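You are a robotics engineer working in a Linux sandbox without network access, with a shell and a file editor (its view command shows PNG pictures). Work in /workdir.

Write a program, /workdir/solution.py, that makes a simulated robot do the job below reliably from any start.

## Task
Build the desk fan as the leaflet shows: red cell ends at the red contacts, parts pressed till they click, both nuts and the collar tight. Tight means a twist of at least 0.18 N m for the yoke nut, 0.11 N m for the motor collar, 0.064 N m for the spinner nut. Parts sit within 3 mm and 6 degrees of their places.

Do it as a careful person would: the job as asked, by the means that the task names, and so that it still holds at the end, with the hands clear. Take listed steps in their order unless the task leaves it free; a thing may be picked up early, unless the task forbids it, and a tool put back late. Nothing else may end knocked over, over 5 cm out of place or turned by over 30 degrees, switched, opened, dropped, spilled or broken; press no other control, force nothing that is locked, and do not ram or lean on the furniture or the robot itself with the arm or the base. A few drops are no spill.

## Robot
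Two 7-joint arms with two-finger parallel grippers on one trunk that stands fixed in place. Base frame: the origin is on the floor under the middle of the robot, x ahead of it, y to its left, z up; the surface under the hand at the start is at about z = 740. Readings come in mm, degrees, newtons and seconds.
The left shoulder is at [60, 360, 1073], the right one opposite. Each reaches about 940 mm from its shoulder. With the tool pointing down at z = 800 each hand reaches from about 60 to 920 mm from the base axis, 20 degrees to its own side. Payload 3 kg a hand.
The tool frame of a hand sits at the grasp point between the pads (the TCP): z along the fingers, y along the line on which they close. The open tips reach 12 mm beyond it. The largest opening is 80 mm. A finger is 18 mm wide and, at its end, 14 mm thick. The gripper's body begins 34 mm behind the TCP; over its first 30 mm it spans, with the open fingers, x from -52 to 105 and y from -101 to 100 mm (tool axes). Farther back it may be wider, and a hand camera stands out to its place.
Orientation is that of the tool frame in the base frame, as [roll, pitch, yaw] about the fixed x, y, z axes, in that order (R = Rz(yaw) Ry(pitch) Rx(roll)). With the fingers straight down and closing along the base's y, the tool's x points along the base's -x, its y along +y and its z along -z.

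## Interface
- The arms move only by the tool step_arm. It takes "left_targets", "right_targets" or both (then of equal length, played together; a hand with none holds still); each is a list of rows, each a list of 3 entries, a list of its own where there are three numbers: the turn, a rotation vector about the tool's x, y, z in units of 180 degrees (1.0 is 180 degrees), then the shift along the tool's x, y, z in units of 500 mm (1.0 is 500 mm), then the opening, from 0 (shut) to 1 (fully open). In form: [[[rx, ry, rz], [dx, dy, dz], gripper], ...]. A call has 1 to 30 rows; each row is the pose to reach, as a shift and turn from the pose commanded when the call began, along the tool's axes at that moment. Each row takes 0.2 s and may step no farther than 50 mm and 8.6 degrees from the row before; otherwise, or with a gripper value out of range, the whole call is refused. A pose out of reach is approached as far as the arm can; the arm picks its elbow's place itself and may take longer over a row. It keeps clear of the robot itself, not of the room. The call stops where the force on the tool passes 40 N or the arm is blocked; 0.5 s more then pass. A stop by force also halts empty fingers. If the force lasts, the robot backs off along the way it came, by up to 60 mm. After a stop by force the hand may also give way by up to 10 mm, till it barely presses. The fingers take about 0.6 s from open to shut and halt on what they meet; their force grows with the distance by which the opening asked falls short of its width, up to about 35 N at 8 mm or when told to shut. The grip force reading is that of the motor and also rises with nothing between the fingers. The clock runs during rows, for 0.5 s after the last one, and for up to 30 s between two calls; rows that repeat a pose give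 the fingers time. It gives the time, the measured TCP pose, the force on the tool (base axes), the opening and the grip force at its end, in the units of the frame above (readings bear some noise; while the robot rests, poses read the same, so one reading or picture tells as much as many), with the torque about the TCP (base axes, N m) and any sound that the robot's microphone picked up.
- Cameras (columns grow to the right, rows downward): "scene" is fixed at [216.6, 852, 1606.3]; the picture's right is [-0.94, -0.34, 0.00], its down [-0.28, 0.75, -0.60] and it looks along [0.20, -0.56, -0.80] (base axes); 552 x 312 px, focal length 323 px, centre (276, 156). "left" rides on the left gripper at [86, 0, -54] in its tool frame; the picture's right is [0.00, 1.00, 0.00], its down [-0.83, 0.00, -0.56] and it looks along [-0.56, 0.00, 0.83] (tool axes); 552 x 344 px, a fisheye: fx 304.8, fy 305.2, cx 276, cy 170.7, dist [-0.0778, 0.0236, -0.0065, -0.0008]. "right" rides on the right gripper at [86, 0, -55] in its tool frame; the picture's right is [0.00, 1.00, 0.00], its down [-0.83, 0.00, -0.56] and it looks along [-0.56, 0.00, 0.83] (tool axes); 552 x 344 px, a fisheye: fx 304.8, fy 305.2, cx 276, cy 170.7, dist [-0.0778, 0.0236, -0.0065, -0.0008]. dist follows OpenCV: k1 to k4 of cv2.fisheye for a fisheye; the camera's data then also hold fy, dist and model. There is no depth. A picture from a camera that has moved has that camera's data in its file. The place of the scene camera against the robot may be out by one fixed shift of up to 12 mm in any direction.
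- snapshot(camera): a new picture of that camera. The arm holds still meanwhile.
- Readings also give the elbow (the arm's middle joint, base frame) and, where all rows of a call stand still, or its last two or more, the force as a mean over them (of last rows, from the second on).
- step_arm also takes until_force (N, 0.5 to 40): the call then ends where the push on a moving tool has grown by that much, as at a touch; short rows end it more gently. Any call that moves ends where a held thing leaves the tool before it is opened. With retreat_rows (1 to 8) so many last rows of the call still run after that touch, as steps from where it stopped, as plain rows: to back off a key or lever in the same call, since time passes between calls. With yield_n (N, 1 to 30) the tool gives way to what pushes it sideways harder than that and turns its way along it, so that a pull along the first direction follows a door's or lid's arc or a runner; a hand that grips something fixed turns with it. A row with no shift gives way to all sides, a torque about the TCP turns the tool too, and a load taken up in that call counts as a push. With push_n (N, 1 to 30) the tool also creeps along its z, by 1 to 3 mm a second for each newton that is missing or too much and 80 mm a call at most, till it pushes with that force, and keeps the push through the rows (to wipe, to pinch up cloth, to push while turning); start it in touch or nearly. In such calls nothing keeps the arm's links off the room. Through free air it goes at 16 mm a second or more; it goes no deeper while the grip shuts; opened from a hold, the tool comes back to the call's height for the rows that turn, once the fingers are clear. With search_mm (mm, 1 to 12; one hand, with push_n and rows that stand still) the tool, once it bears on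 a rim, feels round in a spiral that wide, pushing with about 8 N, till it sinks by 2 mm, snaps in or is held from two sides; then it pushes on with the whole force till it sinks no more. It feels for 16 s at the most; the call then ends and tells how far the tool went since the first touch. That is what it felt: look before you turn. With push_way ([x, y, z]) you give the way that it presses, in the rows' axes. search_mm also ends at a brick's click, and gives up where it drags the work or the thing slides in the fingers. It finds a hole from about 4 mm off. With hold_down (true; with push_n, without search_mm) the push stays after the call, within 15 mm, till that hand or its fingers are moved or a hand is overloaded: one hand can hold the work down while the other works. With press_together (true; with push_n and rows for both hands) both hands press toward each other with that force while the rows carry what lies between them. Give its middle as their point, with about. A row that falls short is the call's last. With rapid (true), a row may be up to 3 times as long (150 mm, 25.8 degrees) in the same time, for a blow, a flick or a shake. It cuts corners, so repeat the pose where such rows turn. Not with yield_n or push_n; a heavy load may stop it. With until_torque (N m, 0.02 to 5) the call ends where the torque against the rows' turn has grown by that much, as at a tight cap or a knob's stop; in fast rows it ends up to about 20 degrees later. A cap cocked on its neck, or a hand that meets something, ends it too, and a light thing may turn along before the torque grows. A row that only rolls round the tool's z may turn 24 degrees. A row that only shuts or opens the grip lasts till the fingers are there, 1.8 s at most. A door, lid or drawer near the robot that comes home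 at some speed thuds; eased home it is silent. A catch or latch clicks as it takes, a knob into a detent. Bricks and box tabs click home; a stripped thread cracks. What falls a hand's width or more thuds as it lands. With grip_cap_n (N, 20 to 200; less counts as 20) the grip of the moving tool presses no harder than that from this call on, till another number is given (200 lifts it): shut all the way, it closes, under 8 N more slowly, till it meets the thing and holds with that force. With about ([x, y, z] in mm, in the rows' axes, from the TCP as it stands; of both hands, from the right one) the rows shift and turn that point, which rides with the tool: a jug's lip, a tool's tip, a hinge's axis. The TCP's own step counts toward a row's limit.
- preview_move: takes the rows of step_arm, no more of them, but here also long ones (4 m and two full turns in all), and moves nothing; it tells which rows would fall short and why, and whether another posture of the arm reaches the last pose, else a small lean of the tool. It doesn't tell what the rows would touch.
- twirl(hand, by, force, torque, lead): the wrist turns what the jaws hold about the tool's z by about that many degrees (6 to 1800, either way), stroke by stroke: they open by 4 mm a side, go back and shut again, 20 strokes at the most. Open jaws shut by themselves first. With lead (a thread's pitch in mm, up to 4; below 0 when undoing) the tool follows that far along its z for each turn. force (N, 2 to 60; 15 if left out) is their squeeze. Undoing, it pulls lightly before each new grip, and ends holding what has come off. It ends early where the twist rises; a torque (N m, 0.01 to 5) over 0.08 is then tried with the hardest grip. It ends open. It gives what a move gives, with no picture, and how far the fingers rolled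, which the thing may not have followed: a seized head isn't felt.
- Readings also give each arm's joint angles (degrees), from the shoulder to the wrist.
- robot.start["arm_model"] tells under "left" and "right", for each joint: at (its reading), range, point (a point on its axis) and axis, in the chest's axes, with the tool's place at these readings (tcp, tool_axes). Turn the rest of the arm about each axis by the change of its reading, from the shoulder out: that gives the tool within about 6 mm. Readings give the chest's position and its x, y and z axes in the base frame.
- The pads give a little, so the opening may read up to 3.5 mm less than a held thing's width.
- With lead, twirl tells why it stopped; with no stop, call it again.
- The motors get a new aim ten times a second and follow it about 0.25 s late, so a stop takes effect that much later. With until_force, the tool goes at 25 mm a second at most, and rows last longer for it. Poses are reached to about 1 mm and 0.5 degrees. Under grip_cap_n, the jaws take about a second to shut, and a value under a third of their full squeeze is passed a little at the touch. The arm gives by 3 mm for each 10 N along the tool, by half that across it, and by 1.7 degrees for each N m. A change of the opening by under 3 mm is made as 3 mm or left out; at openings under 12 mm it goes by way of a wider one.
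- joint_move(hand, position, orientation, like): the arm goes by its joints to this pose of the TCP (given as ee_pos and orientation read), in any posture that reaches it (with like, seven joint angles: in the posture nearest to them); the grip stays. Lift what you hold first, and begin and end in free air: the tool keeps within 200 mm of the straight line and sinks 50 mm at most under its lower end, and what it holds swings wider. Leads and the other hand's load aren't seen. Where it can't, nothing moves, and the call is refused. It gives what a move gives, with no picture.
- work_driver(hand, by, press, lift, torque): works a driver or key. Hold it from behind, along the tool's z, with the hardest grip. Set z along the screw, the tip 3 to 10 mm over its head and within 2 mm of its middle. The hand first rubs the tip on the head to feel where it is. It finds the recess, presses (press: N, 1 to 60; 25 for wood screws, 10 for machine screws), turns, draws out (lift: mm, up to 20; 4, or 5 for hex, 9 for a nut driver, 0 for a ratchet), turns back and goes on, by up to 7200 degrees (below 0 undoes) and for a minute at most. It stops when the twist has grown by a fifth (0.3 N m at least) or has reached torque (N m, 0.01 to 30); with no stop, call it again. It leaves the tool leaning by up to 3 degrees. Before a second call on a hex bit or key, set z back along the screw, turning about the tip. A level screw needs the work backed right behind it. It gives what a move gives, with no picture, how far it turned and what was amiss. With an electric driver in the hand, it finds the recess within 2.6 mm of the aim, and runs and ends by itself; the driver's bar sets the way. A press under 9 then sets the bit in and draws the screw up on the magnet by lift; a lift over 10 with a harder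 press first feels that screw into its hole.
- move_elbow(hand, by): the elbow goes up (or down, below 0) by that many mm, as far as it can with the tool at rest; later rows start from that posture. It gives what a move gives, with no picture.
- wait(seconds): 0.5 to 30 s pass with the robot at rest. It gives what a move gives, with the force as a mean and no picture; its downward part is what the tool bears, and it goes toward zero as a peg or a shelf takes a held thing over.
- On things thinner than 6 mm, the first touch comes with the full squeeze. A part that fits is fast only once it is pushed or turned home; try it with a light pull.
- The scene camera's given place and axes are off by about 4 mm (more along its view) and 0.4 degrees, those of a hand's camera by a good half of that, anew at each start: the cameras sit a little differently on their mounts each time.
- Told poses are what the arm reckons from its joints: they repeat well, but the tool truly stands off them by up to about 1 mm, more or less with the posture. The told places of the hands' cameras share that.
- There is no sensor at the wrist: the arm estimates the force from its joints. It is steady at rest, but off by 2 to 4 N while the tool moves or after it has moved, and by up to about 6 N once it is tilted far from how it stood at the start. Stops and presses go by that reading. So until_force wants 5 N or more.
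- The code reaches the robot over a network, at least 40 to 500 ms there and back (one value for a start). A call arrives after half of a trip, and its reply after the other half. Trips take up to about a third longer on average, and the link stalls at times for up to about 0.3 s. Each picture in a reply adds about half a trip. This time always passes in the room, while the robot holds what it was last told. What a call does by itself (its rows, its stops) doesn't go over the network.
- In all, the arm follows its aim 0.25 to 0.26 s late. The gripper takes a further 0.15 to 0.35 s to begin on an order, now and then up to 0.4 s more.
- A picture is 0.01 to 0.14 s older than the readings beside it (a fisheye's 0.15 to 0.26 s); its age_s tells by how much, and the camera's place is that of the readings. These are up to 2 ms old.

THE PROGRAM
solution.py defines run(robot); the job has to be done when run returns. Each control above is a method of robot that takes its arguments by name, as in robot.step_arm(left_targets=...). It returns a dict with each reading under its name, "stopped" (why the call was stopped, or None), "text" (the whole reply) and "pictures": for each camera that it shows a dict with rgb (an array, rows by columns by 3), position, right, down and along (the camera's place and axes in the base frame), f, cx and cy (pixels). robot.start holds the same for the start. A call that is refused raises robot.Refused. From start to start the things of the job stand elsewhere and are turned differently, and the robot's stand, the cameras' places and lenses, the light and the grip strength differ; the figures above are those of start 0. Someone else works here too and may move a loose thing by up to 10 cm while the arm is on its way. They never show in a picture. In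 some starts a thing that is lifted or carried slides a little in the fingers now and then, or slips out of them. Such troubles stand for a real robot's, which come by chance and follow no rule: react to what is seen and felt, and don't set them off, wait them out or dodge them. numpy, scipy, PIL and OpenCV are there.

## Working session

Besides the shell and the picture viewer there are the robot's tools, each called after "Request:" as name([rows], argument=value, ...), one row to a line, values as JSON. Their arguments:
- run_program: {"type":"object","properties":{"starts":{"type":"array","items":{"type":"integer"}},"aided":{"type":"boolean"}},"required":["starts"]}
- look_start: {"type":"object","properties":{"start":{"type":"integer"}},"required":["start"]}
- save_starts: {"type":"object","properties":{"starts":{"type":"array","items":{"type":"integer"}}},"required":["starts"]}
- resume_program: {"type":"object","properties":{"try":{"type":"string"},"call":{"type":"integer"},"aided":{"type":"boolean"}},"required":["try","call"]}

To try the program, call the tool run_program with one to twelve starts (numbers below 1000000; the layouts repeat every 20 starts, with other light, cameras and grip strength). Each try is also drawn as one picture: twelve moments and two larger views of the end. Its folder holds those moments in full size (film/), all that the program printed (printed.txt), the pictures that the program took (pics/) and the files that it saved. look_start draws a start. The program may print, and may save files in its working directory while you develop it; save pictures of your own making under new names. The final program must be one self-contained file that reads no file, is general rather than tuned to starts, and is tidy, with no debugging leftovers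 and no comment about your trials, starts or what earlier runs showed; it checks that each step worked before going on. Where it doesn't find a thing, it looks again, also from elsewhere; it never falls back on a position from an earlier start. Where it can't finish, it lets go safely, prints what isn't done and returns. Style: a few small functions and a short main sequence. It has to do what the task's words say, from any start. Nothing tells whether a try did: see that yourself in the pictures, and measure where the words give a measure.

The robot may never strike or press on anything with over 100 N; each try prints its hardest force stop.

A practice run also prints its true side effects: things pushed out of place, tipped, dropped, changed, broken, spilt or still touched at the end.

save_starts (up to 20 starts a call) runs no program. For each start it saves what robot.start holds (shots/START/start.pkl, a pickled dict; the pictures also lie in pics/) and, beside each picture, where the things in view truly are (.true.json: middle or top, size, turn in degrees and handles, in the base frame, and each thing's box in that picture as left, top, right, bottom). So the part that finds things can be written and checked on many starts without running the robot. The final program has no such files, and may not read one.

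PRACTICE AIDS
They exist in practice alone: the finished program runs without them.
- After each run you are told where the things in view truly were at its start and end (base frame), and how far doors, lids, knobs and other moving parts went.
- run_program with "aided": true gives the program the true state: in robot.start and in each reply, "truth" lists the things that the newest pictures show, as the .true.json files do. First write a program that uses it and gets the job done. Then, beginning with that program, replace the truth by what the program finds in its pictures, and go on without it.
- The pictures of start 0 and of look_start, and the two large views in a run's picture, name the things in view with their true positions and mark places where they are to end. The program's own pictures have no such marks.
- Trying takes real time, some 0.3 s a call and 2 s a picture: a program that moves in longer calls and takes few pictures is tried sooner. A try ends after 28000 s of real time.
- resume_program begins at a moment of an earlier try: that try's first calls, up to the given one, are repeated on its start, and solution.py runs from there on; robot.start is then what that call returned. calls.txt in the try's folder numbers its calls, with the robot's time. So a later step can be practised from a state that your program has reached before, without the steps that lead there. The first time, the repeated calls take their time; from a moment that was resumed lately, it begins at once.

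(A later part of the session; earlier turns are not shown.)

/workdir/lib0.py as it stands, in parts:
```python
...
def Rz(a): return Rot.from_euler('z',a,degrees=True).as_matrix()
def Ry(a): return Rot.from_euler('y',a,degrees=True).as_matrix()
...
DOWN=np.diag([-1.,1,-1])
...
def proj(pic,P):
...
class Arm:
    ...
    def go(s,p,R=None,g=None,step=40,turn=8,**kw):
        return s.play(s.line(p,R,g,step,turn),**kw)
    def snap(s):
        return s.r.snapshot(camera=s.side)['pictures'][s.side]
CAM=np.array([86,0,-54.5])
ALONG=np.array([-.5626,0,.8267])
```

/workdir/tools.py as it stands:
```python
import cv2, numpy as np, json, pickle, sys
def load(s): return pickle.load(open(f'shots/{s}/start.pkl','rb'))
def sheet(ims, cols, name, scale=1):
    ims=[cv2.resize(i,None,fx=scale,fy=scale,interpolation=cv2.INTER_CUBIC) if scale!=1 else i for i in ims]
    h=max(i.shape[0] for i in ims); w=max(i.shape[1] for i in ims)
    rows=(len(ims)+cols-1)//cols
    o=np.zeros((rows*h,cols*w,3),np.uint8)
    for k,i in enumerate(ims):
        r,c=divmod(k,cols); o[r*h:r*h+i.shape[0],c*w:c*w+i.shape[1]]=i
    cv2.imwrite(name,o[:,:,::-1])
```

Request:
run_program(starts=[3])

```text
start 3: the program ran to its end; ended at 29 s after 38 calls; force stops 0; side effects: none; picture: runs/004_start3/film.png
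truly, at the start (base frame, mm): desk fan foot middle [504.0, 164.0, 769.0], turned 8.0 degrees; steel weight middle [302.0, 548.0, 750.0], turned -128.0 degrees; teal yoke middle [458.0, 582.0, 789.0], turned 154.0 degrees; teal rotor middle [347.0, -25.0, 752.0], turned -89.0 degrees; green cell middle [316.0, 241.0, 754.0], turned -69.0 degrees; green cell middle [331.0, 200.0, 754.0], turned -69.0 degrees; control board middle [266.0, -133.0, 746.0], turned -60.0 degrees; foot cover middle [301.0, 405.0, 755.0], turned 1.0 degrees; teal button middle [330.0, 134.0, 745.0], turned 76.0 degrees; speed knob middle [290.0, -224.0, 746.0], turned -161.0 degrees; yoke nut middle [376.0, -171.0, 749.0], turned -21.0 degrees; fan drum middle [499.0, 368.0, 774.0], turned -71.0 degrees; pivot cap middle [441.0, -301.0, 747.0], turned 33.0 degrees; pivot cap middle [505.0, -119.0, 747.0], turned -121.0 degrees; fan motor middle [655.0, -118.0, 756.0], turned -43.0 degrees; motor collar middle [450.0, -135.0, 750.0], turned -90.0 degrees
truly, at the end (base frame, mm): desk fan foot middle [504.0, 164.0, 769.0], turned 8.0 degrees; teal rotor middle [347.0, -25.0, 752.0], turned -89.0 degrees; green cell middle [316.0, 241.0, 754.0], turned -69.0 degrees; green cell middle [331.0, 200.0, 754.0], turned -69.0 degrees; control board middle [266.0, -133.0, 746.0], turned -60.0 degrees; foot cover middle [301.0, 405.0, 755.0], turned 1.0 degrees; teal button middle [330.0, 134.0, 745.0], turned 76.0 degrees; speed knob middle [290.0, -224.0, 746.0], turned -161.0 degrees; yoke nut middle [376.0, -171.0, 749.0], turned -21.0 degrees; fan drum middle [499.0, 368.0, 774.0], turned -71.0 degrees; pivot cap middle [441.0, -301.0, 747.0], turned 33.0 degrees; pivot cap middle [505.0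, -119.0, 747.0], turned -121.0 degrees; fan motor middle [655.0, -118.0, 756.0], turned -43.0 degrees; motor collar middle [450.0, -135.0, 750.0], turned -90.0 degrees; spinner nut middle [247.0, 93.0, 746.0], turned 68.0 degrees; fan guard middle [506.0, -5.0, 752.0], turned -84.0 degrees
```

```bash
cd /workdir; ls runs/004_start3 runs/004_start3/film; head -5 runs/004_start3/calls.txt | cut -c1-300; python3 - <<'E'
from tools import *
from lib0 import *
pics=pickle.load(open('runs/004_start3/leaf.pkl','rb'))
order=list(range(6))+list(range(11,5,-1))+list(range(12,18))
def rect(pic,W=520,H=620,f=700):
    x,y=np.meshgrid(np.arange(W)-W/2,np.arange(H)-H/2)
    P=np.array(pic['position'])+100*(np.array(pic['along'])-x[...,None]/f*np.array(pic['right'])-y[...,None]/f*np.array(pic['down']))
    m=proj(pic,P).astype(np.float32)
    return cv2.remap(pic['rgb'],m[...,0],m[...,1],cv2.INTER_CUBIC)
ims=[rect(pics[k],500,560,850) for k in order]
for r in range(3): sheet(ims[6*r:6*r+6],3,f'v/leaf{r}.png')
E
```

```text
runs/004_start3:
calls.txt
film
film.png
leaf.pkl
pics
printed.txt
solution.py

runs/004_start3/film:
00_0s.png
01_5s.png
02_5s.png
03_11s.png
04_11s.png
05_16s.png
06_16s.png
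07_22s.png
08_22s.png
09_29s.png
10_29s.png
11_29s.png
1 2.0 s step_arm
2 4.0 s step_arm
3 4.1 s snapshot
4 5.2 s step_arm
5 5.3 s snapshot
```

View /workdir/v/leaf0.png

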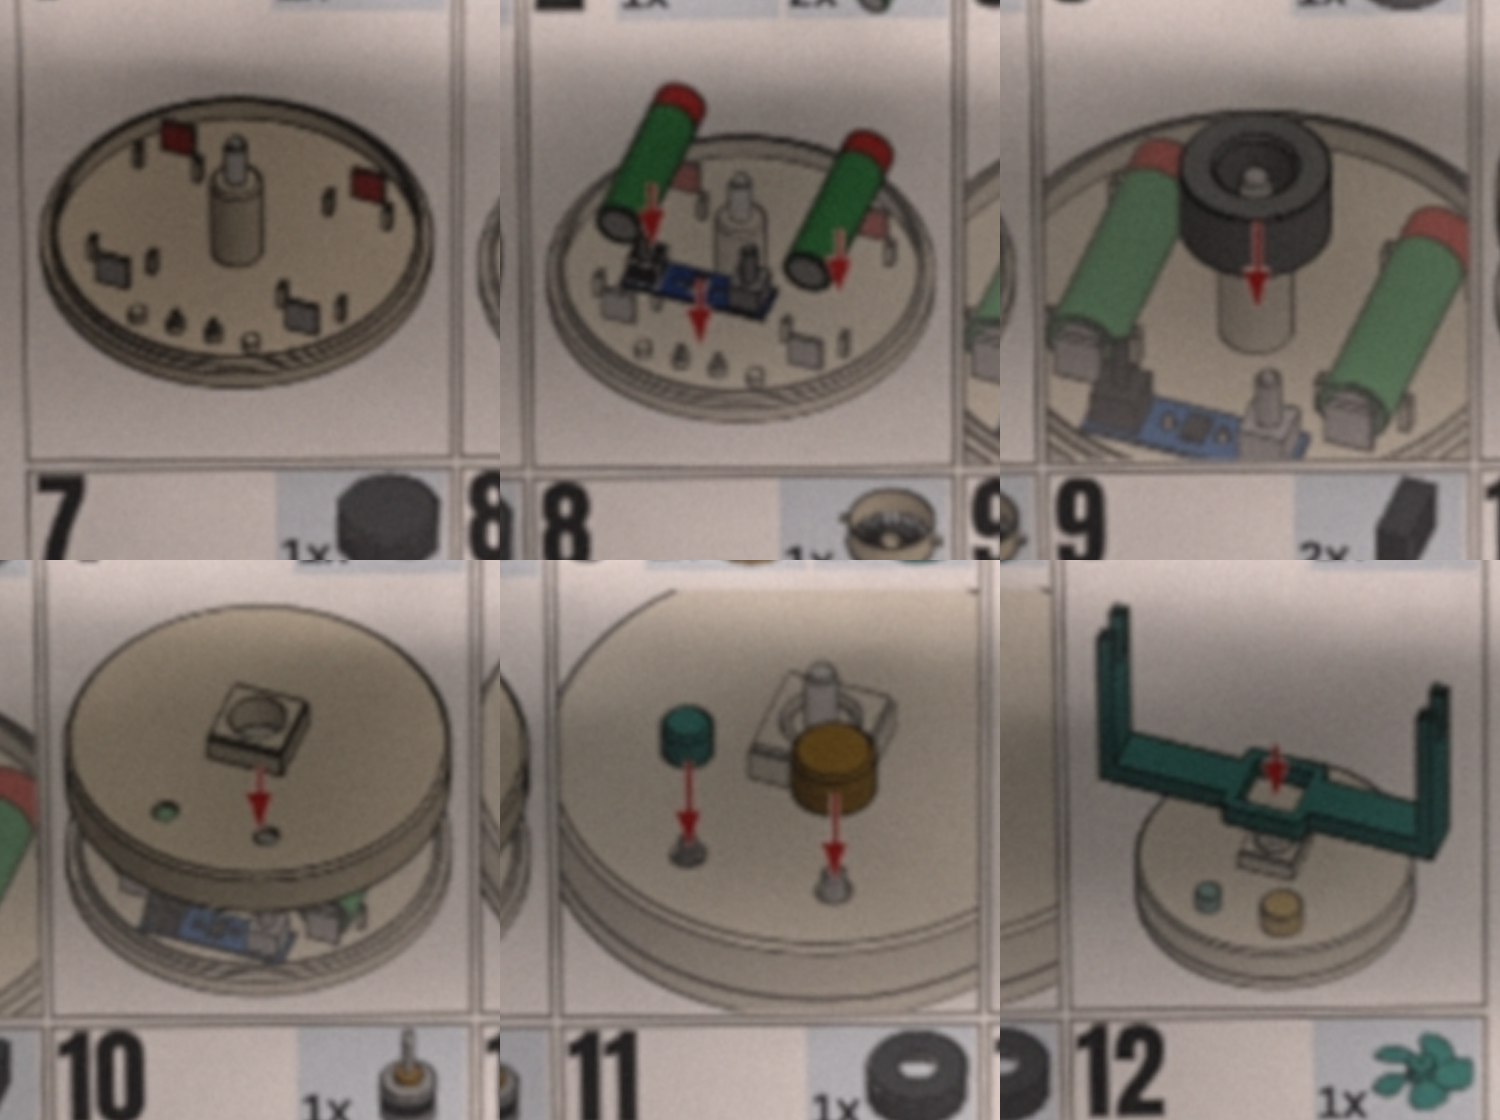

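View /workdir/v/leaf1.png

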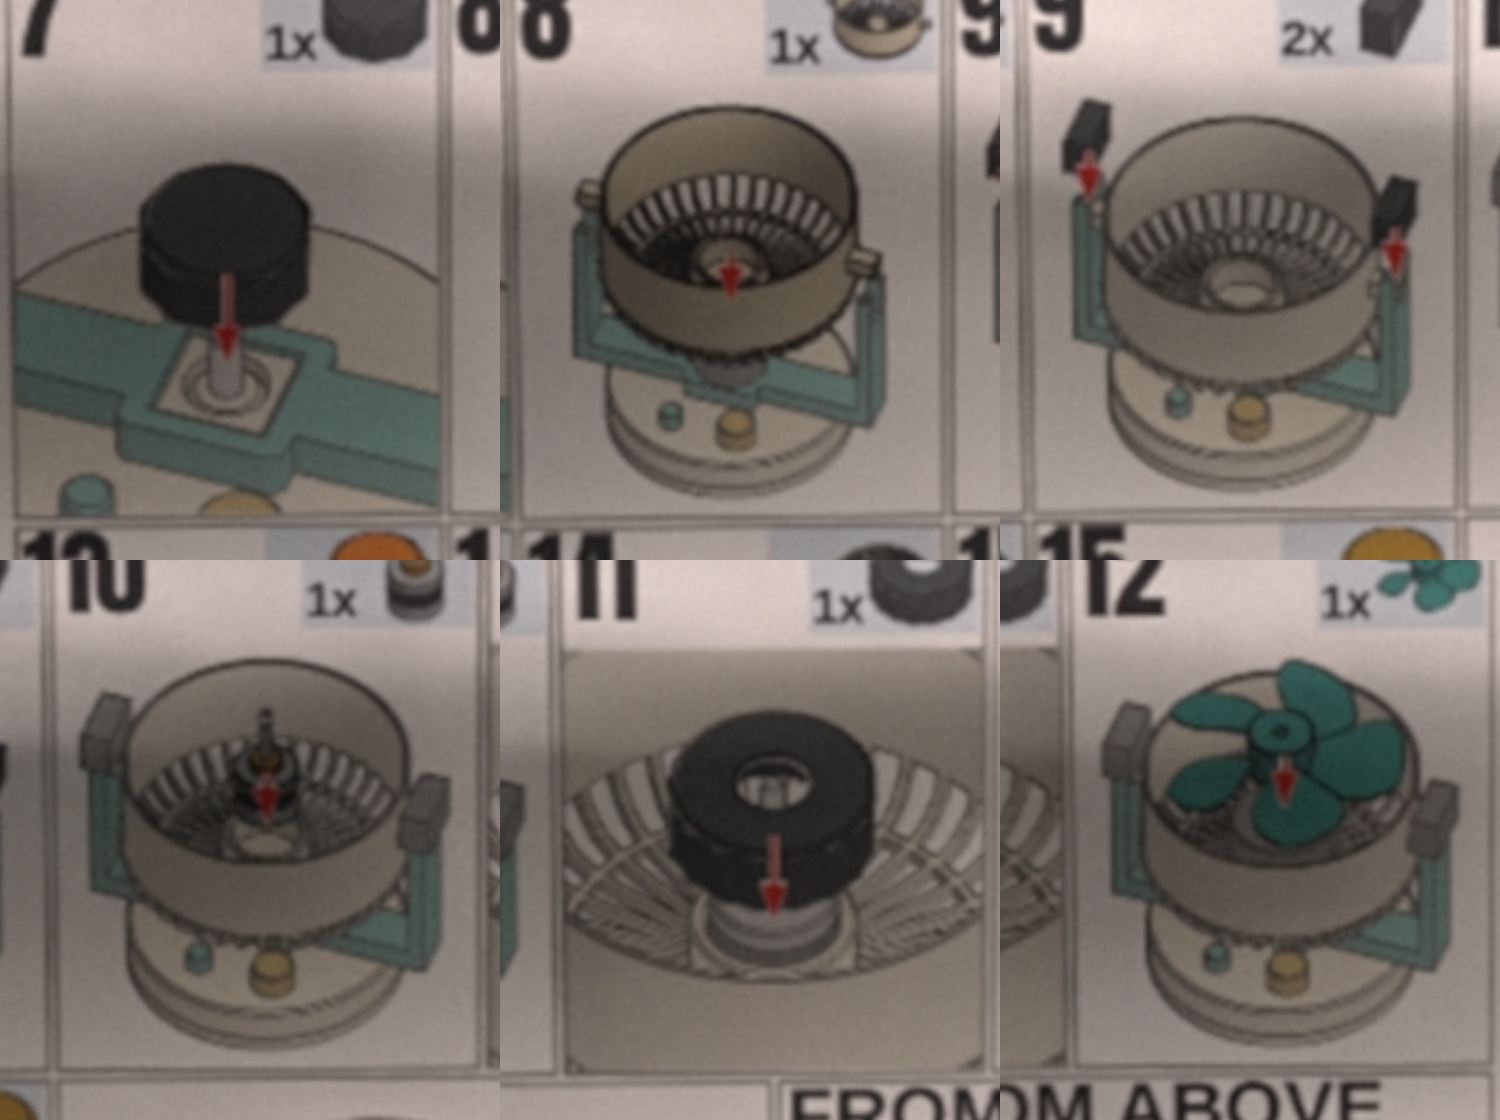

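View /workdir/v/leaf2.png

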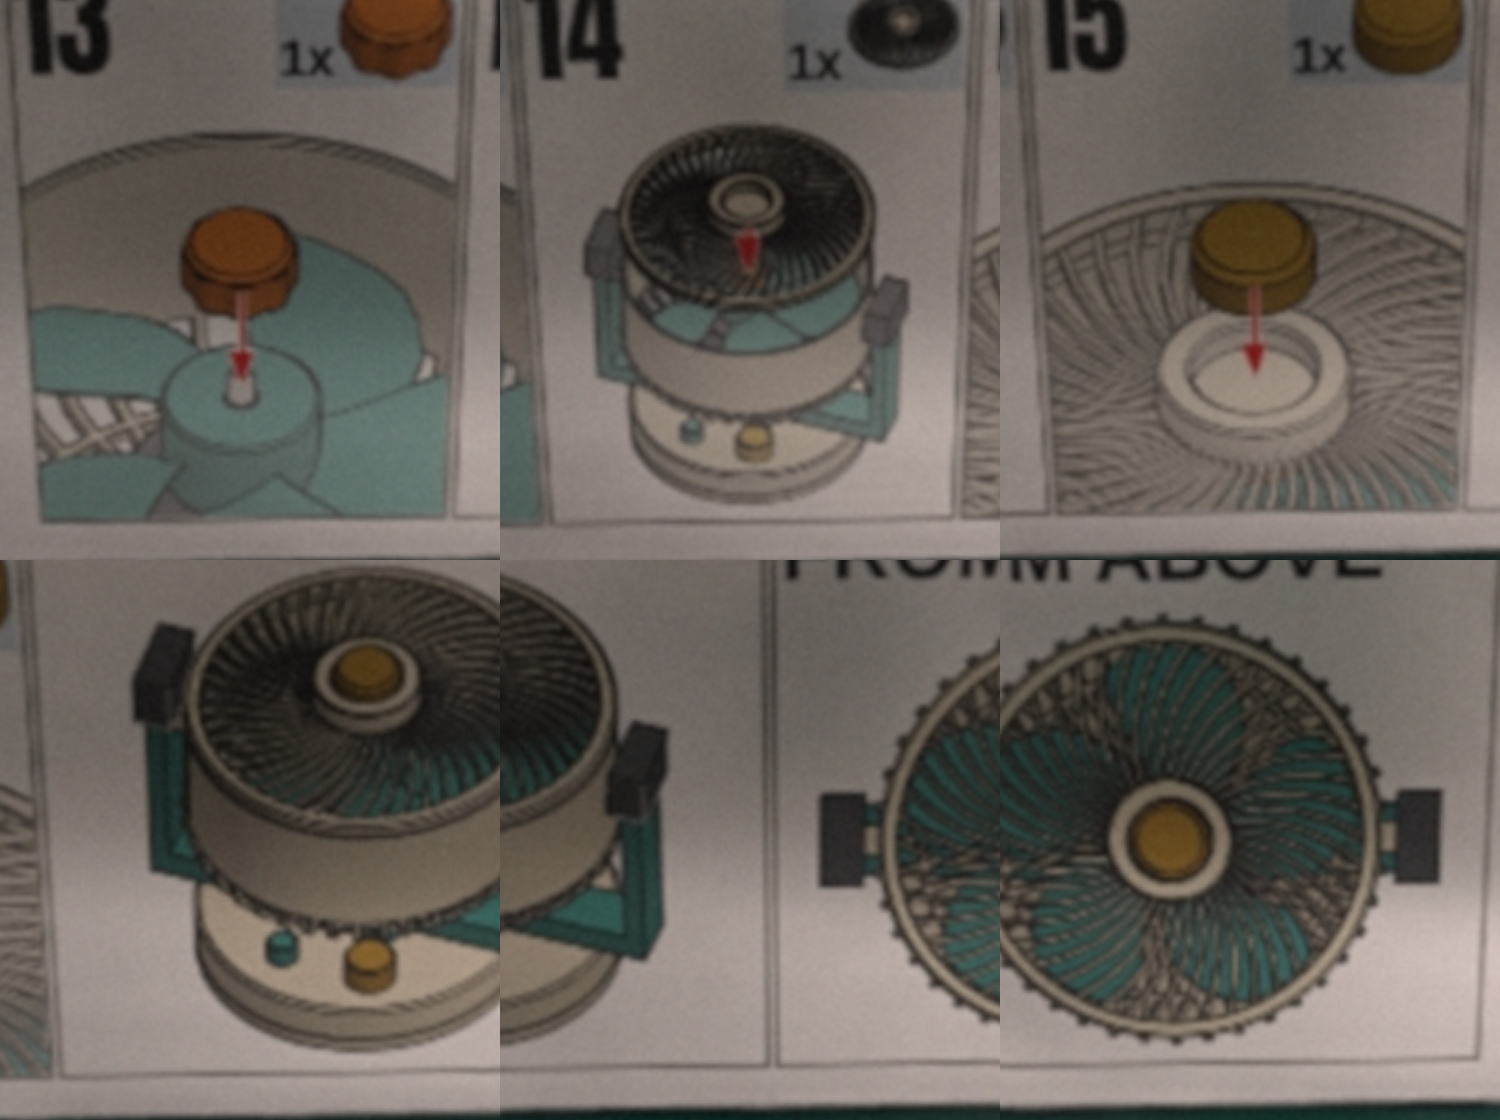

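```bash
cd /workdir
cat > solution.py <<'E'
exec(open('/workdir/lib0.py').read())
import pickle
def run(robot):
    L=Arm(robot,'left');R=Arm(robot,'right')
    print([k for k in robot.start]); print(robot.start['truth'])
    pics={}
    items=dict(foot=(504,164,750,170),weight=(302,548,750,125),yoke=(458,582,790,210),cells=(323,220,750,135),cover=(301,405,760,170),button=(330,134,745,120),drum=(499,368,780,190),
      spin=(247,93,746,120),rotor=(347,-25,752,160),board=(266,-133,746,120),knob=(290,-224,746,120),nut=(376,-171,749,120),cap=(441,-301,747,120),cap2=(505,-119,747,130),motor=(655,-118,756,130),collar=(450,-135,750,125),guard=(506,-5,752,170))
    R.go([450,-350,1050])
    A=L
    for k,(x,y,z,d) in items.items():
        if k=='rotor': L.go([450,450,1050],DOWN); A=R
        T=np.array([x,y,z],float)
        for t,yaw in [(34,0),(0,0)] if x>400 else [(34,0),(15,-60 if A is L else 60)]:
            Rt=Rz(yaw)@Ry(t)@DOWN
            c=T-Rt@ALONG*(d+(20 if t<30 else 0))
            p=c-Rt@CAM
            A.go([*A.p[:2],max(A.p[2],900)]);A.go([*p[:2],max(p[2],900)],Rt);rep=A.go(p)
            if 'short' in rep['text']: print(k,rep['text'][-300:])
            pics[k,t]=A.snap()
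    A.go([*A.p[:2],1000])
    print(robot.snapshot(camera='right')['truth'])
    pickle.dump(pics,open('parts.pkl','wb'))
E
```

```text
(no output)
```

Request:
run_program(starts=[3], aided=true)

```text
start 3: the program ran to its end; ended at 169 s after 140 calls; force stops 1, the hardest at 49 N; side effects: none; picture: runs/005_start3/film.png
truly, at the start (base frame, mm): desk fan foot middle [504.0, 164.0, 769.0], turned 8.0 degrees; steel weight middle [302.0, 548.0, 750.0], turned -128.0 degrees; teal yoke middle [458.0, 582.0, 789.0], turned 154.0 degrees; teal rotor middle [347.0, -25.0, 752.0], turned -89.0 degrees; green cell middle [316.0, 241.0, 754.0], turned -69.0 degrees; green cell middle [331.0, 200.0, 754.0], turned -69.0 degrees; control board middle [266.0, -133.0, 746.0], turned -60.0 degrees; foot cover middle [301.0, 405.0, 755.0], turned 1.0 degrees; teal button middle [330.0, 134.0, 745.0], turned 76.0 degrees; speed knob middle [290.0, -224.0, 746.0], turned -161.0 degrees; yoke nut middle [376.0, -171.0, 749.0], turned -21.0 degrees; fan drum middle [499.0, 368.0, 774.0], turned -71.0 degrees; pivot cap middle [441.0, -301.0, 747.0], turned 33.0 degrees; pivot cap middle [505.0, -119.0, 747.0], turned -121.0 degrees; fan motor middle [655.0, -118.0, 756.0], turned -43.0 degrees; motor collar middle [450.0, -135.0, 750.0], turned -90.0 degrees
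truly, at the end (base frame, mm): desk fan foot middle [504.0, 164.0, 769.0], turned 8.0 degrees; teal yoke middle [458.0, 582.0, 789.0], turned 153.0 degrees; teal rotor middle [347.0, -25.0, 752.0], turned -89.0 degrees; green cell middle [316.0, 241.0, 754.0], turned -69.0 degrees; green cell middle [331.0, 200.0, 754.0], turned -69.0 degrees; control board middle [266.0, -133.0, 746.0], turned -60.0 degrees; foot cover middle [301.0, 405.0, 755.0], turned 1.0 degrees; teal button middle [378.0, 100.0, 745.0], turned 80.0 degrees; speed knob middle [290.0, -224.0, 746.0], turned -161.0 degrees; yoke nut middle [376.0, -171.0, 749.0], turned -21.0 degrees; fan drum middle [499.0, 368.0, 774.0], turned -71.0 degrees; pivot cap middle [441.0, -301.0, 747.0], turned 33.0 degrees; pivot cap middle [505.0, -119.0, 747.0], turned -121.0 degrees; fan motor middle [655.0, -118.0, 756.0], turned -43.0 degrees; motor collar middle [450.0, -135.0, 750.0], turned -90.0 degrees; spinner nut middle [247.0, 93.0, 746.0], turned 68.0 degrees
: [-6.0, -378.0, 1391.9]
left joints allow a turn about the tool's z of: [0.0, -140.0]
chest position: [0.2, -0.0, 1072.9]
chest axes: [[1.0, 0.0, -0.0002], [0.0, 1.0, -0.0001], [0.0002, 0.0001, 1.0]]
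stops so far: 1, the hardest at 49 N
[{'name': 'desk fan foot', 'centre': [504.0, 164.0, 769.0], 'size': [136.0, 136.0, 58.0], 'yaw': 8.0, 'tilt': 0, 'foot_top_z': [740.0, 798.0]}, {'name': 'steel weight', 'centre': [302.0, 548.0, 750.0], 'size': [37.0, 37.0, 20.0], 'yaw': -128.0, 'tilt': 0, 'foot_top_z': [740.0, 760.0]}, {'name': 'teal yoke', 'centre': [458.0, 582.0, 789.0], 'size': [172.0, 42.0, 98.0], 'yaw': 153.0, 'tilt': 0, 'foot_top_z': [740.0, 838.0]}, {'name': 'teal rotor', 'centre': [347.0, -25.0, 752.0], 'size': [119.0, 118.0, 24.0], 'yaw': -89.0, 'tilt': 0, 'foot_top_z': [740.0, 764.0]}, {'name': 'green cell', 'centre': [316.0, 241.0, 754.0], 'size': [18.0, 65.0, 18.0], 'yaw': -69.0, 'tilt': 8, 'foot_top_z': [744.0, 765.0]}, {'name': 'green cell', 'centre': [331.0, 200.0, 754.0], 'size': [18.0, 65.0, 18.0], 'yaw': -69.0, 'tilt': 8, 'foot_top_z': [744.0, 765.0]}, {'name': 'control board', 'centre': [266.0, -133.0, 746.0], 'size': [54.0, 16.0, 27.0], 'yaw': -60.0, 'tilt': 101, 'foot_top_z': [735.0, 756.0]}, {'name': 'foot cover', 'centre': [301.0, 405.0, 755.0], 'size': [136.0, 136.0, 29.0], 'yaw': 1.0, 'tilt': 0, 'foot_top_z': [740.0, 769.0]}, {'name': 'teal button', 'centre': [378.0, 100.0, 745.0], 'size': [13.0, 13.0, 10.0], 'yaw': 80.0, 'tilt': 0, 'foot_top_z': [740.0, 750.0]}, {'name': 'speed knob', 'centre': [290.0, -224.0, 746.0], 'size': [21.0, 21.0, 13.0], 'yaw': -161.0, 'tilt': 0, 'foot_top_z': [740.0, 753.0]}, {'name': 'yoke nut', 'centre': [376.0, -171.0, 749.0], 'size': [41.0, 41.0, 18.0], 'yaw': -21.0, 'tilt': 0, 'foot_top_z': [740.0, 758.0]}, {'name': 'fan drum', 'centre': [499.0, 368.0, 774.0], 'size': [173.0, 140.0, 69.0], 'yaw': -71.0, 'tilt': 0, 'foot_top_z': [740.0, 809.0]}, {'name': 'pivot cap', 'centre': [441.0, -301.0, 747.0], 'size': [14.0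, 31.0, 22.0], 'yaw': 33.0, 'tilt': 90, 'foot_top_z': [740.0, 754.0]}, {'name': 'pivot cap', 'centre': [505.0, -119.0, 747.0], 'size': [14.0, 31.0, 22.0], 'yaw': -121.0, 'tilt': 90, 'foot_top_z': [740.0, 754.0]}, {'name': 'fan motor', 'centre': [655.0, -118.0, 756.0], 'size': [32.0, 32.0, 65.0], 'yaw': -43.0, 'tilt': 90, 'foot_top_z': [740.0, 772.0]}, {'name': 'motor collar', 'centre': [450.0, -135.0, 750.0], 'size': [52.0, 52.0, 21.0], 'yaw': -90.0, 'tilt': 0, 'foot_top_z': [740.0, 761.0]}]
```

```bash
cd /workdir; grep -n -A3 STOP runs/005_start3/printed.txt | cut -c1-400; grep -n -i "short" runs/005_start3/printed.txt | cut -c1-300|head; python3 - <<'E'
from tools import *
from lib0 import *
pics=pickle.load(open('runs/005_start3/parts.pkl','rb'))
ks=list(pics)
def crop(p,s=2,w=250,h=250):
    im=p['rgb'][171-h//2:171+h//2,276-w//2:276+w//2]
    return cv2.resize(im,None,fx=s,fy=s,interpolation=cv2.INTER_CUBIC)
sheet([crop(pics[k],1.6,300,300) for k in ks if k[0] in('foot','yoke','cells','cover','drum','rotor')],4,'v/a.png')
sheet([crop(pics[k],3,130,130) for k in ks if k[0] not in('foot','yoke','cells','cover','drum','rotor','guard','cap2')],4,'v/b.png')
print(ks)
E
```

```text
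3:STOP stopped in row 3 (left hand): the force on the tool passed its limit at 49 N (the readings are from after the stop); the commanded pose is now the measured one
4-cover  angles: [7.7, -26.6, -5.9, 148.8, -3.2, 57.7, 4.1]
5-right_elbow: [-6.0, -378.0, 1391.9]
6-left joints allow a turn about the tool's z of: [0.0, -140.0]
[('foot', 34), ('foot', 0), ('weight', 34), ('weight', 15), ('yoke', 34), ('yoke', 0), ('cells', 34), ('cells', 15), ('cover', 34), ('cover', 15), ('button', 34), ('button', 15), ('drum', 34), ('drum', 0), ('spin', 34), ('spin', 15), ('rotor', 34), ('rotor', 15), ('board', 34), ('board', 15), ('knob', 34), ('knob', 15), ('nut', 34), ('nut', 15), ('cap', 34), ('cap', 0), ('cap2', 34), ('cap2', 0), ('motor', 34), ('motor', 0), ('collar', 34), ('collar', 0), ('guard', 34), ('guard', 0)]
```

View /workdir/v/a.png

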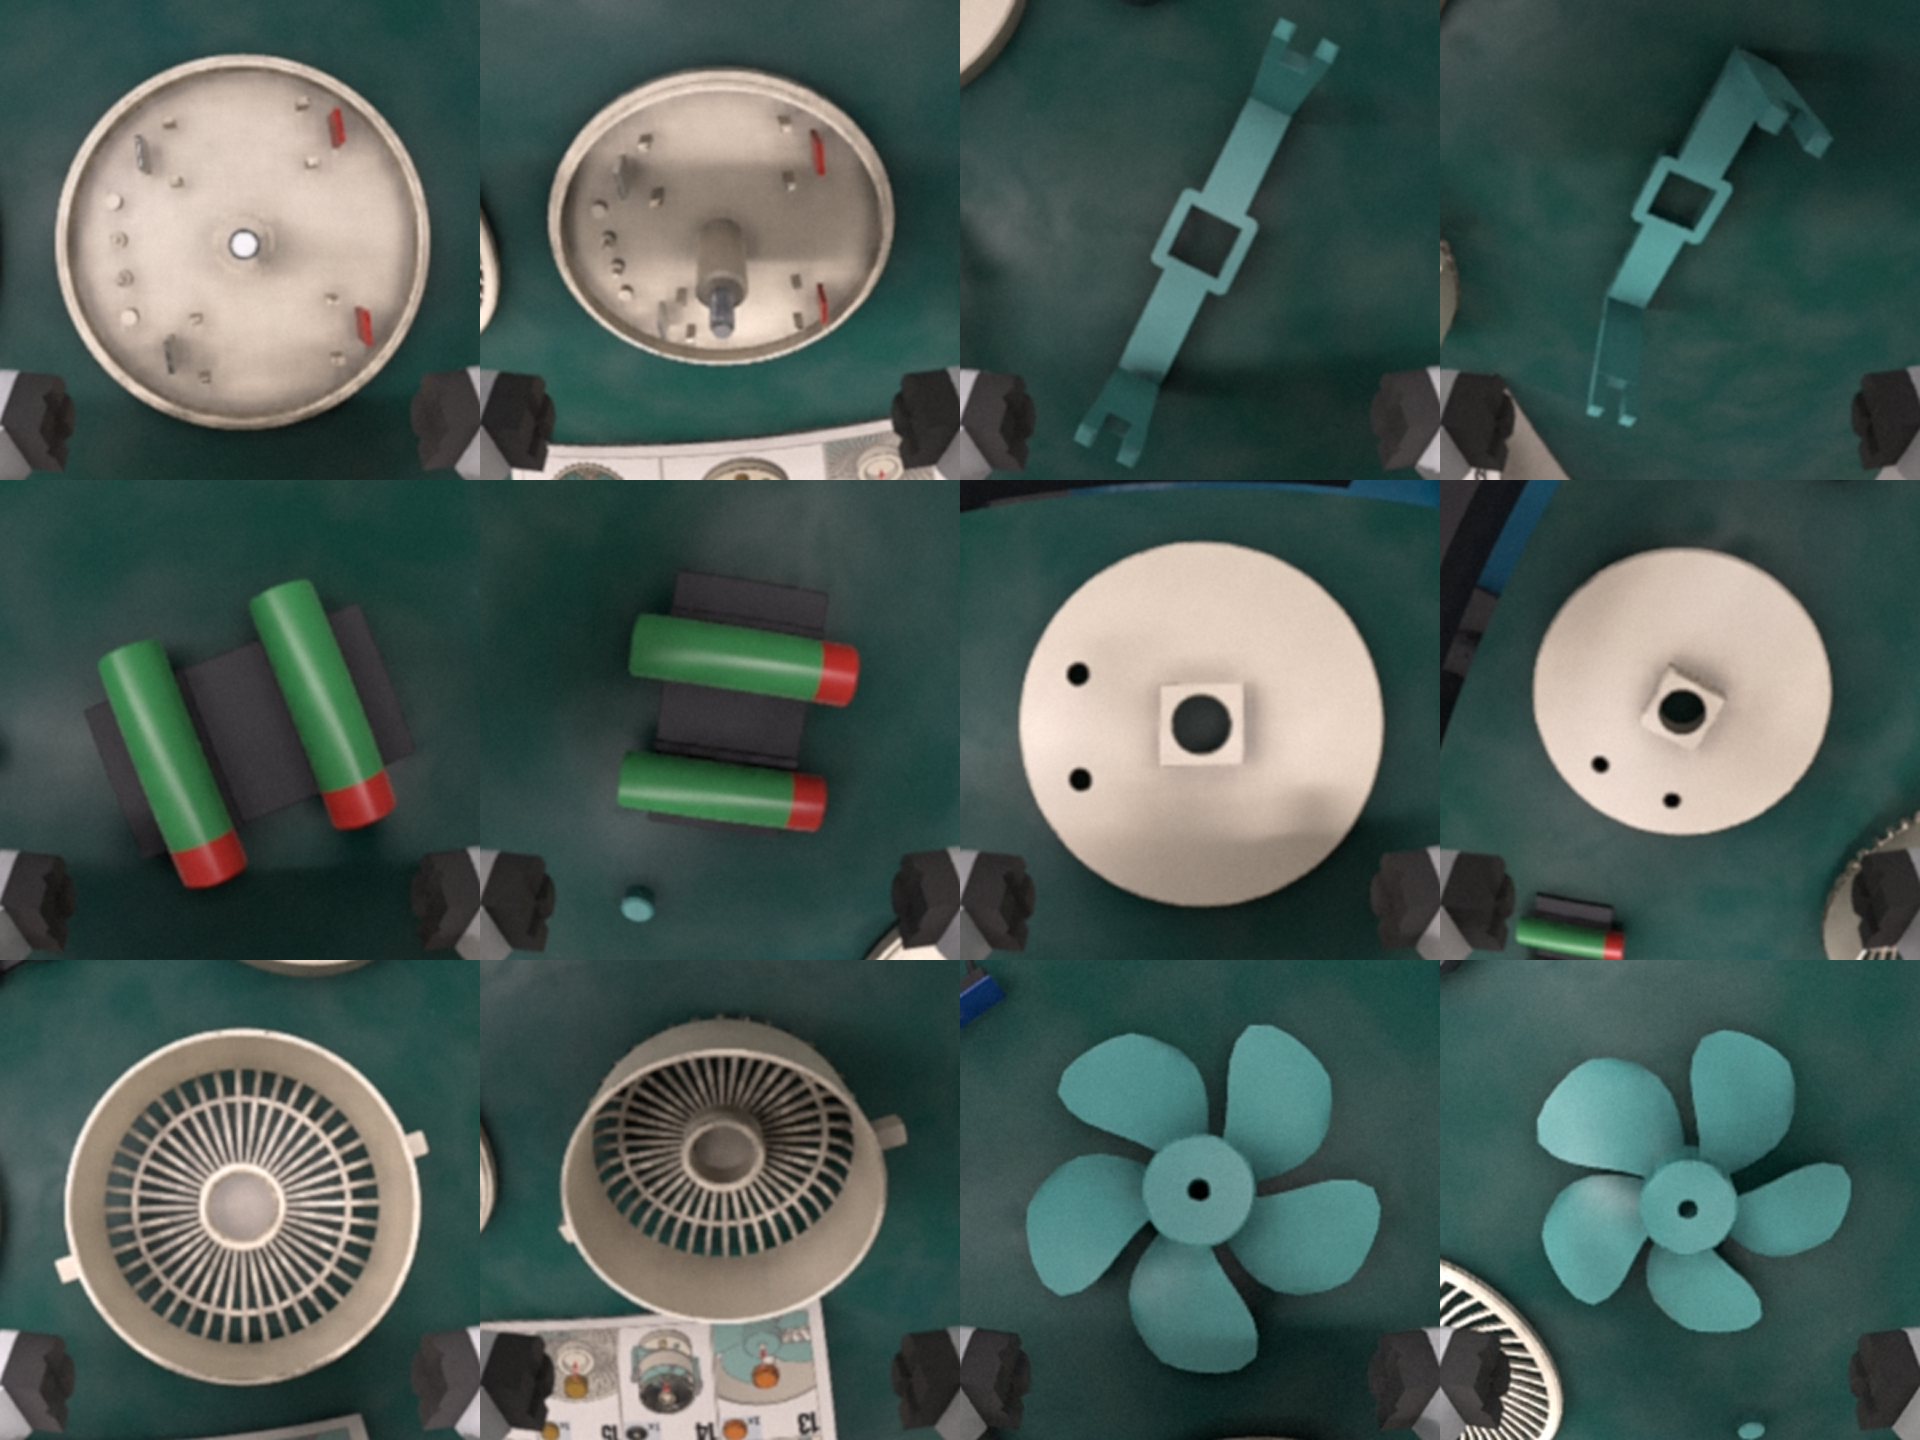

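View /workdir/v/b.png

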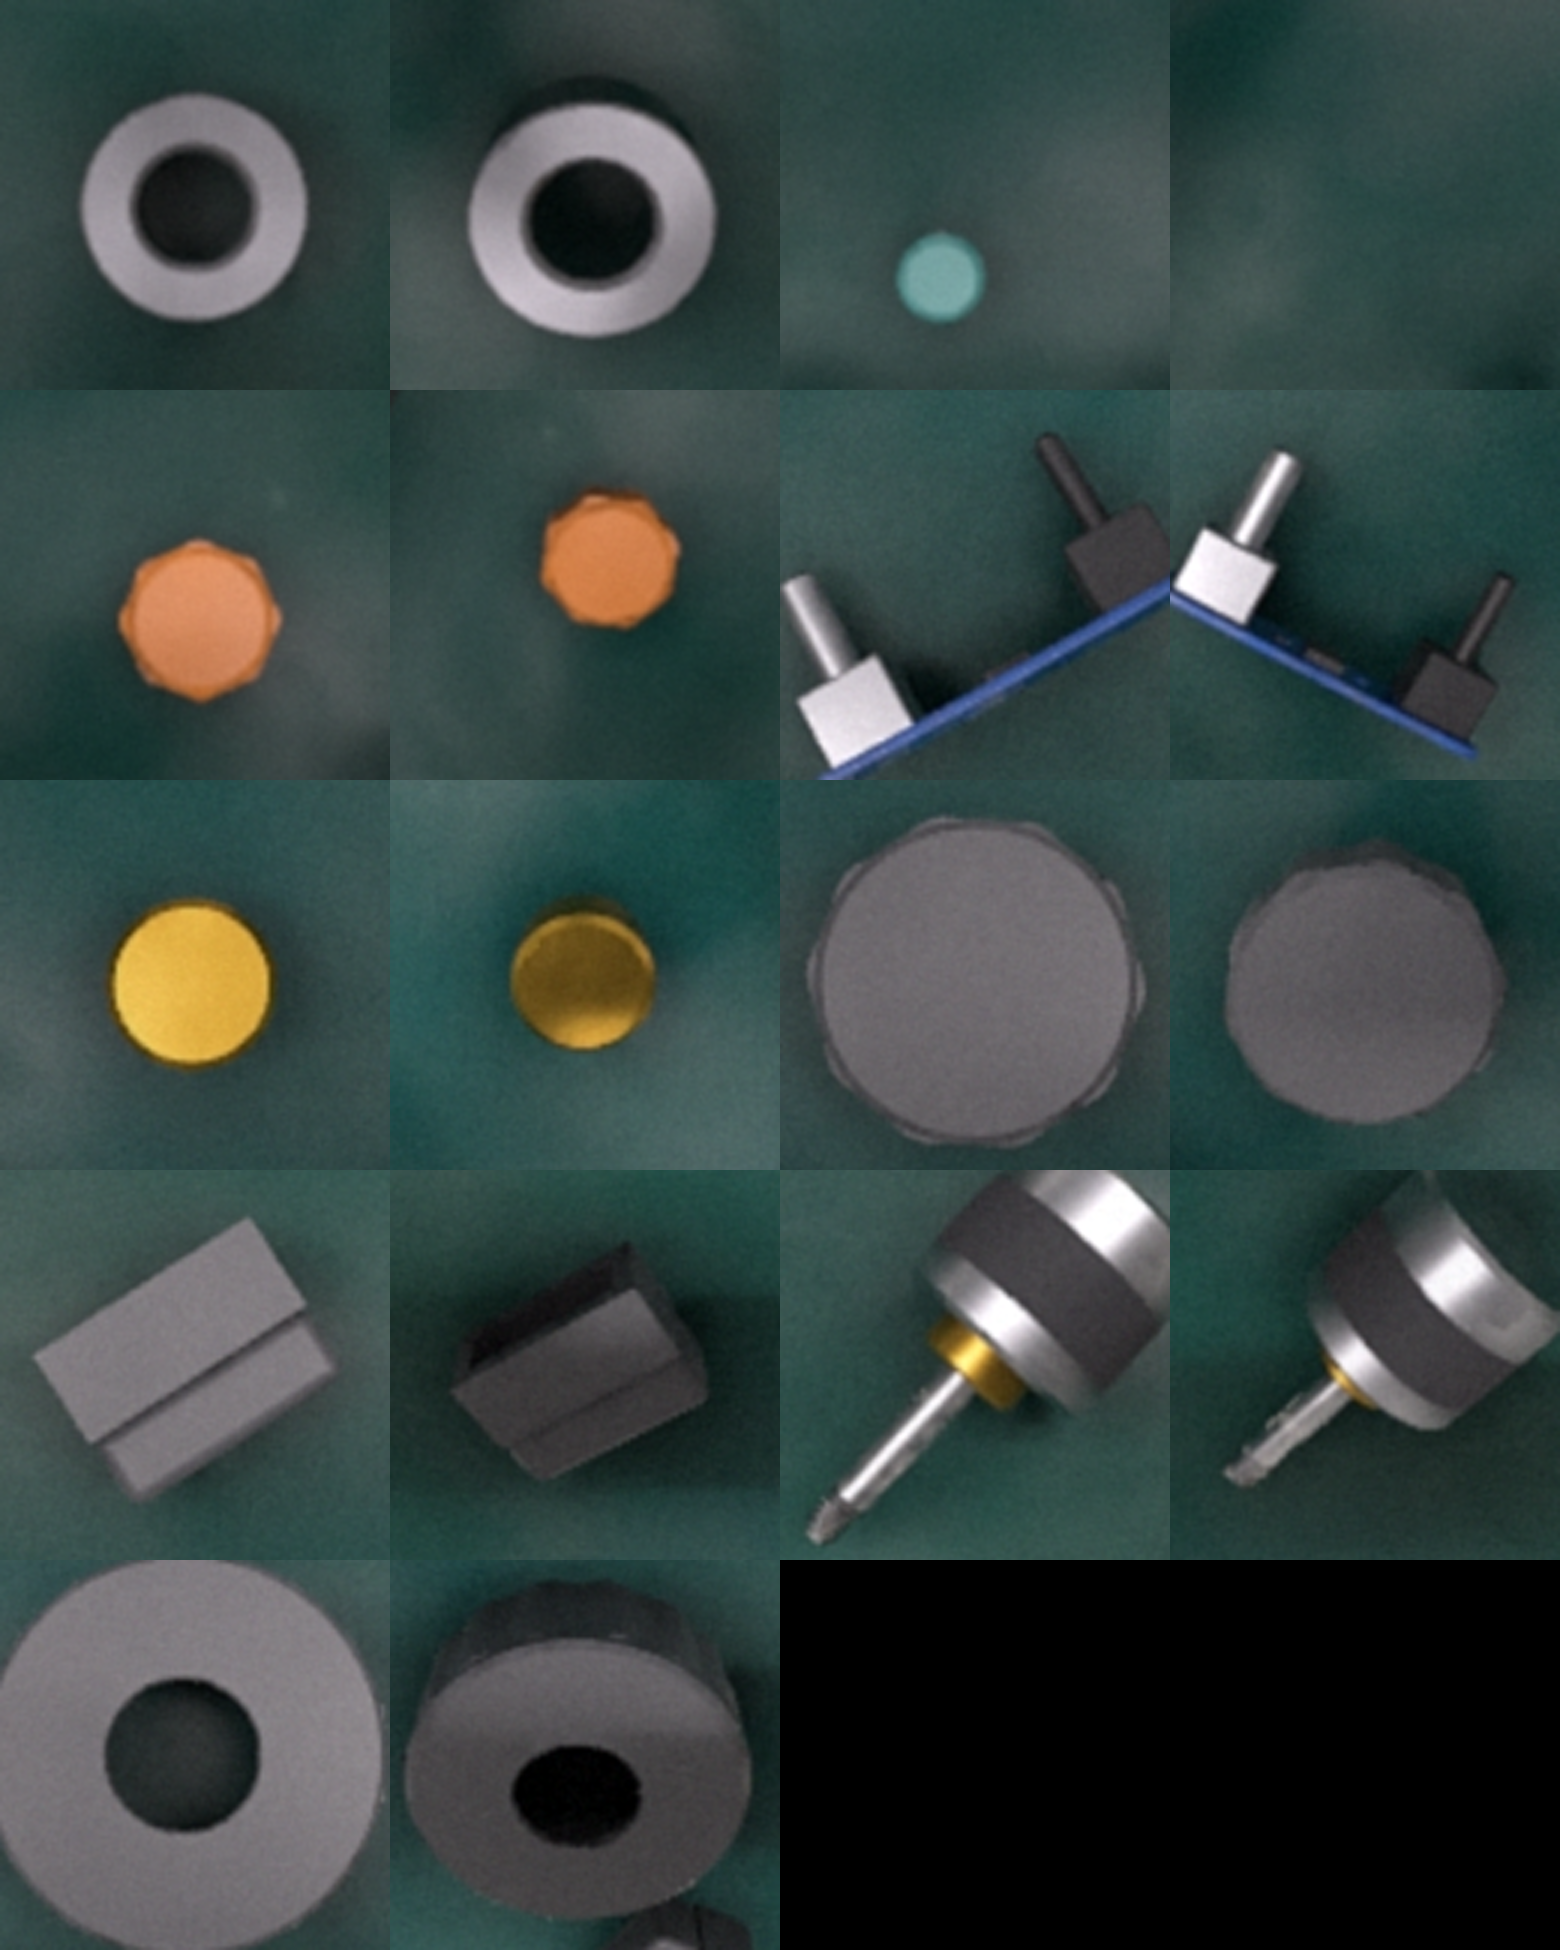

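```bash
cd /workdir; python3 - <<'E'
import json,collections,numpy as np
from lib0 import Rz
D=collections.defaultdict(list)
for s in range(20):
    d={}
    for c in ['scene','left','right']:
        for t in json.load(open(f'/workdir/shots/{s}/pics/000_{c}.true.json'))['things']:
            d[(t['name'],tuple(t['centre']))]=t
    for t in d.values(): D[t['name']].append(t)
for k,l in D.items():
    P=np.array([t['centre'] for t in l])
    print(k,len(l),'x',P[:,0].min(),P[:,0].max(),'y',P[:,1].min(),P[:,1].max(),dict(collections.Counter((t['tilt'],tuple(t['size']),tuple(t['foot_top_z'])) for t in l)))
for k in ['control board','fan motor','pivot cap','teal yoke','fan drum','foot cover']:
    print(k,[(int(t['centre'][0]),int(t['centre'][1]),int(t['yaw'])) for t in D[k]])
E
sed -n 30,46p runs/005_start3/calls.txt
```

```text
desk fan foot 20 x 416.0 671.0 y 63.0 274.0 {(0, (136.0, 136.0, 58.0), (740.0, 798.0)): 20}
steel weight 20 x 279.0 577.0 y 443.0 728.0 {(0, (37.0, 37.0, 20.0), (740.0, 760.0)): 20}
teal yoke 20 x 318.0 758.0 y 492.0 677.0 {(0, (172.0, 42.0, 98.0), (740.0, 838.0)): 20}
teal rotor 20 x 277.0 515.0 y -118.0 85.0 {(0, (119.0, 118.0, 24.0), (740.0, 764.0)): 20}
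green cell 40 x 249.0 488.0 y 102.0 326.0 {(8, (18.0, 65.0, 18.0), (744.0, 765.0)): 40}
control board 20 x 224.0 495.0 y -208.0 415.0 {(101, (54.0, 16.0, 27.0), (735.0, 756.0)): 19, (0, (54.0, 16.0, 27.0), (740.0, 767.0)): 1}
foot cover 20 x 293.0 506.0 y 311.0 507.0 {(0, (136.0, 136.0, 29.0), (740.0, 769.0)): 20}
teal button 20 x 244.0 792.0 y -170.0 347.0 {(0, (13.0, 13.0, 10.0), (740.0, 750.0)): 20}
speed knob 20 x 244.0 657.0 y -251.0 229.0 {(0, (21.0, 21.0, 13.0), (740.0, 753.0)): 20}
yoke nut 20 x 307.0 579.0 y -271.0 -60.0 {(0, (41.0, 41.0, 18.0), (740.0, 758.0)): 20}
fan drum 20 x 493.0 691.0 y 284.0 561.0 {(0, (173.0, 140.0, 69.0), (740.0, 809.0)): 20}
pivot cap 40 x 227.0 853.0 y -390.0 200.0 {(90, (14.0, 31.0, 22.0), (740.0, 754.0)): 40}
fan motor 20 x 261.0 831.0 y -342.0 -74.0 {(90, (32.0, 32.0, 65.0), (740.0, 772.0)): 20}
motor collar 20 x 450.0 686.0 y -336.0 -58.0 {(0, (52.0, 52.0, 21.0), (740.0, 761.0)): 20}
control board [(369, 415, -86), (305, 197, -141), (495, 130, -21), (266, -133, -60), (224, 164, 92), (492, 107, -174), (270, -148, 121), (458, 105, 176), (395, 63, -44), (310, 194, 32), (301, 136, -73), (237, 29, 74), (349, -208, -14), (335, 152, -76), (437, 60, -50), (239, 49, 78), (255, 144, -96), (390, 134, -120), (294, 124, -142), (458, 192, 84)]
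fan motor [(540, -201, 69), (725, -122, -158), (464, -230, -30), (655, -118, -43), (628, -290, -86), (659, -340, -96), (500, -74, -175), (661, -201, -70), (831, -173, -125), (549, -206, 62), (394, -205, 139), (261, -342, -153), (713, -126, -25), (675, -86, 21), (448, -208, -72), (599, -262, 114), (640, -199, -155), (393, -248, 165), (680, -193, 69), (568, -307, -58)]
pivot cap [(425, -170, -72), (853, -89, 9), (645, -203, 174), (594, -246, 25), (618, -268, -110), (756, -152, -165), (441, -301, 33), (505, -119, -121), (247, -230, 156), (351, -278, -155), (681, -259, 138), (594, -255, -142), (578, 6, -148), (443, -334, 85), (758, -190, -72), (757, -293, -178), (630, -312, 84), (504, -297, 103), (663, -26, 158), (380, 200, 7), (509, -319, -46), (676, -60, 56), (236, -53, 43), (500, -365, 177), (421, -133, 64), (640, -127, -178), (421, -23, 94), (406, -187, 86), (707, -276, 178), (772, -223, -136), (719, -67, 143), (602, -118, 94), (315, -248, 15), (247, -76, -96), (517, -390, 79), (708, -191, -143), (283, -137, -35), (227, -19, -23), (763, -303, 50), (779, -92, 171)]
teal yoke [(490, 665, -174), (580, 492, 168), (697, 544, 170), (458, 582, 154), (526, 613, 117), (562, 504, 49), (318, 576, 136), (643, 564, 14), (758, 567, -46), (419, 659, 177), (462, 635, 158), (372, 568, 47), (596, 677, -94), (558, 639, 9), (605, 576, -100), (334, 576, 105), (452, 564, 6), (550, 497, 42), (563, 622, 146), (567, 530, 127)]
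fan drum [(644, 464, -86), (560, 326, -89), (691, 386, -90), (499, 368, -71), (527, 376, -173), (635, 307, -91), (506, 375, 16), (638, 348, -97), (668, 362, -88), (569, 441, -89), (517, 390, 173), (494, 338, -93), (567, 439, 100), (590, 479, -98), (667, 335, -3), (542, 561, -123), (530, 329, -87), (567, 284, -95), (493, 404, -85), (595, 335, -90)]
foot cover [(473, 422, -87), (364, 338, -82), (506, 386, -95), (301, 405, 1), (339, 454, -10), (470, 335, -90), (293, 345, -86), (445, 373, -86), (469, 362, -93), (377, 448, -101), (297, 393, -106), (309, 366, -10), (367, 498, -114), (390, 507, -94), (466, 377, 167), (320, 335, -90), (341, 387, -81), (356, 311, -98), (330, 403, -88), (393, 333, -85)]
30 36.0 s step_arm
31 38.2 s step_arm
32 39.2 s step_arm
33 39.3 s snapshot
34 40.4 s step_arm
35 42.6 s step_arm
36 43.6 s step_arm
37 43.8 s snapshot
38 44.8 s step_arm
39 47.5 s step_arm
40 48.3 s step_arm
41 48.4 s snapshot
42 49.2 s step_arm
43 51.5 s step_arm
44 52.9 s step_arm
45 53.0 s snapshot
46 54.5 s step_arm
```

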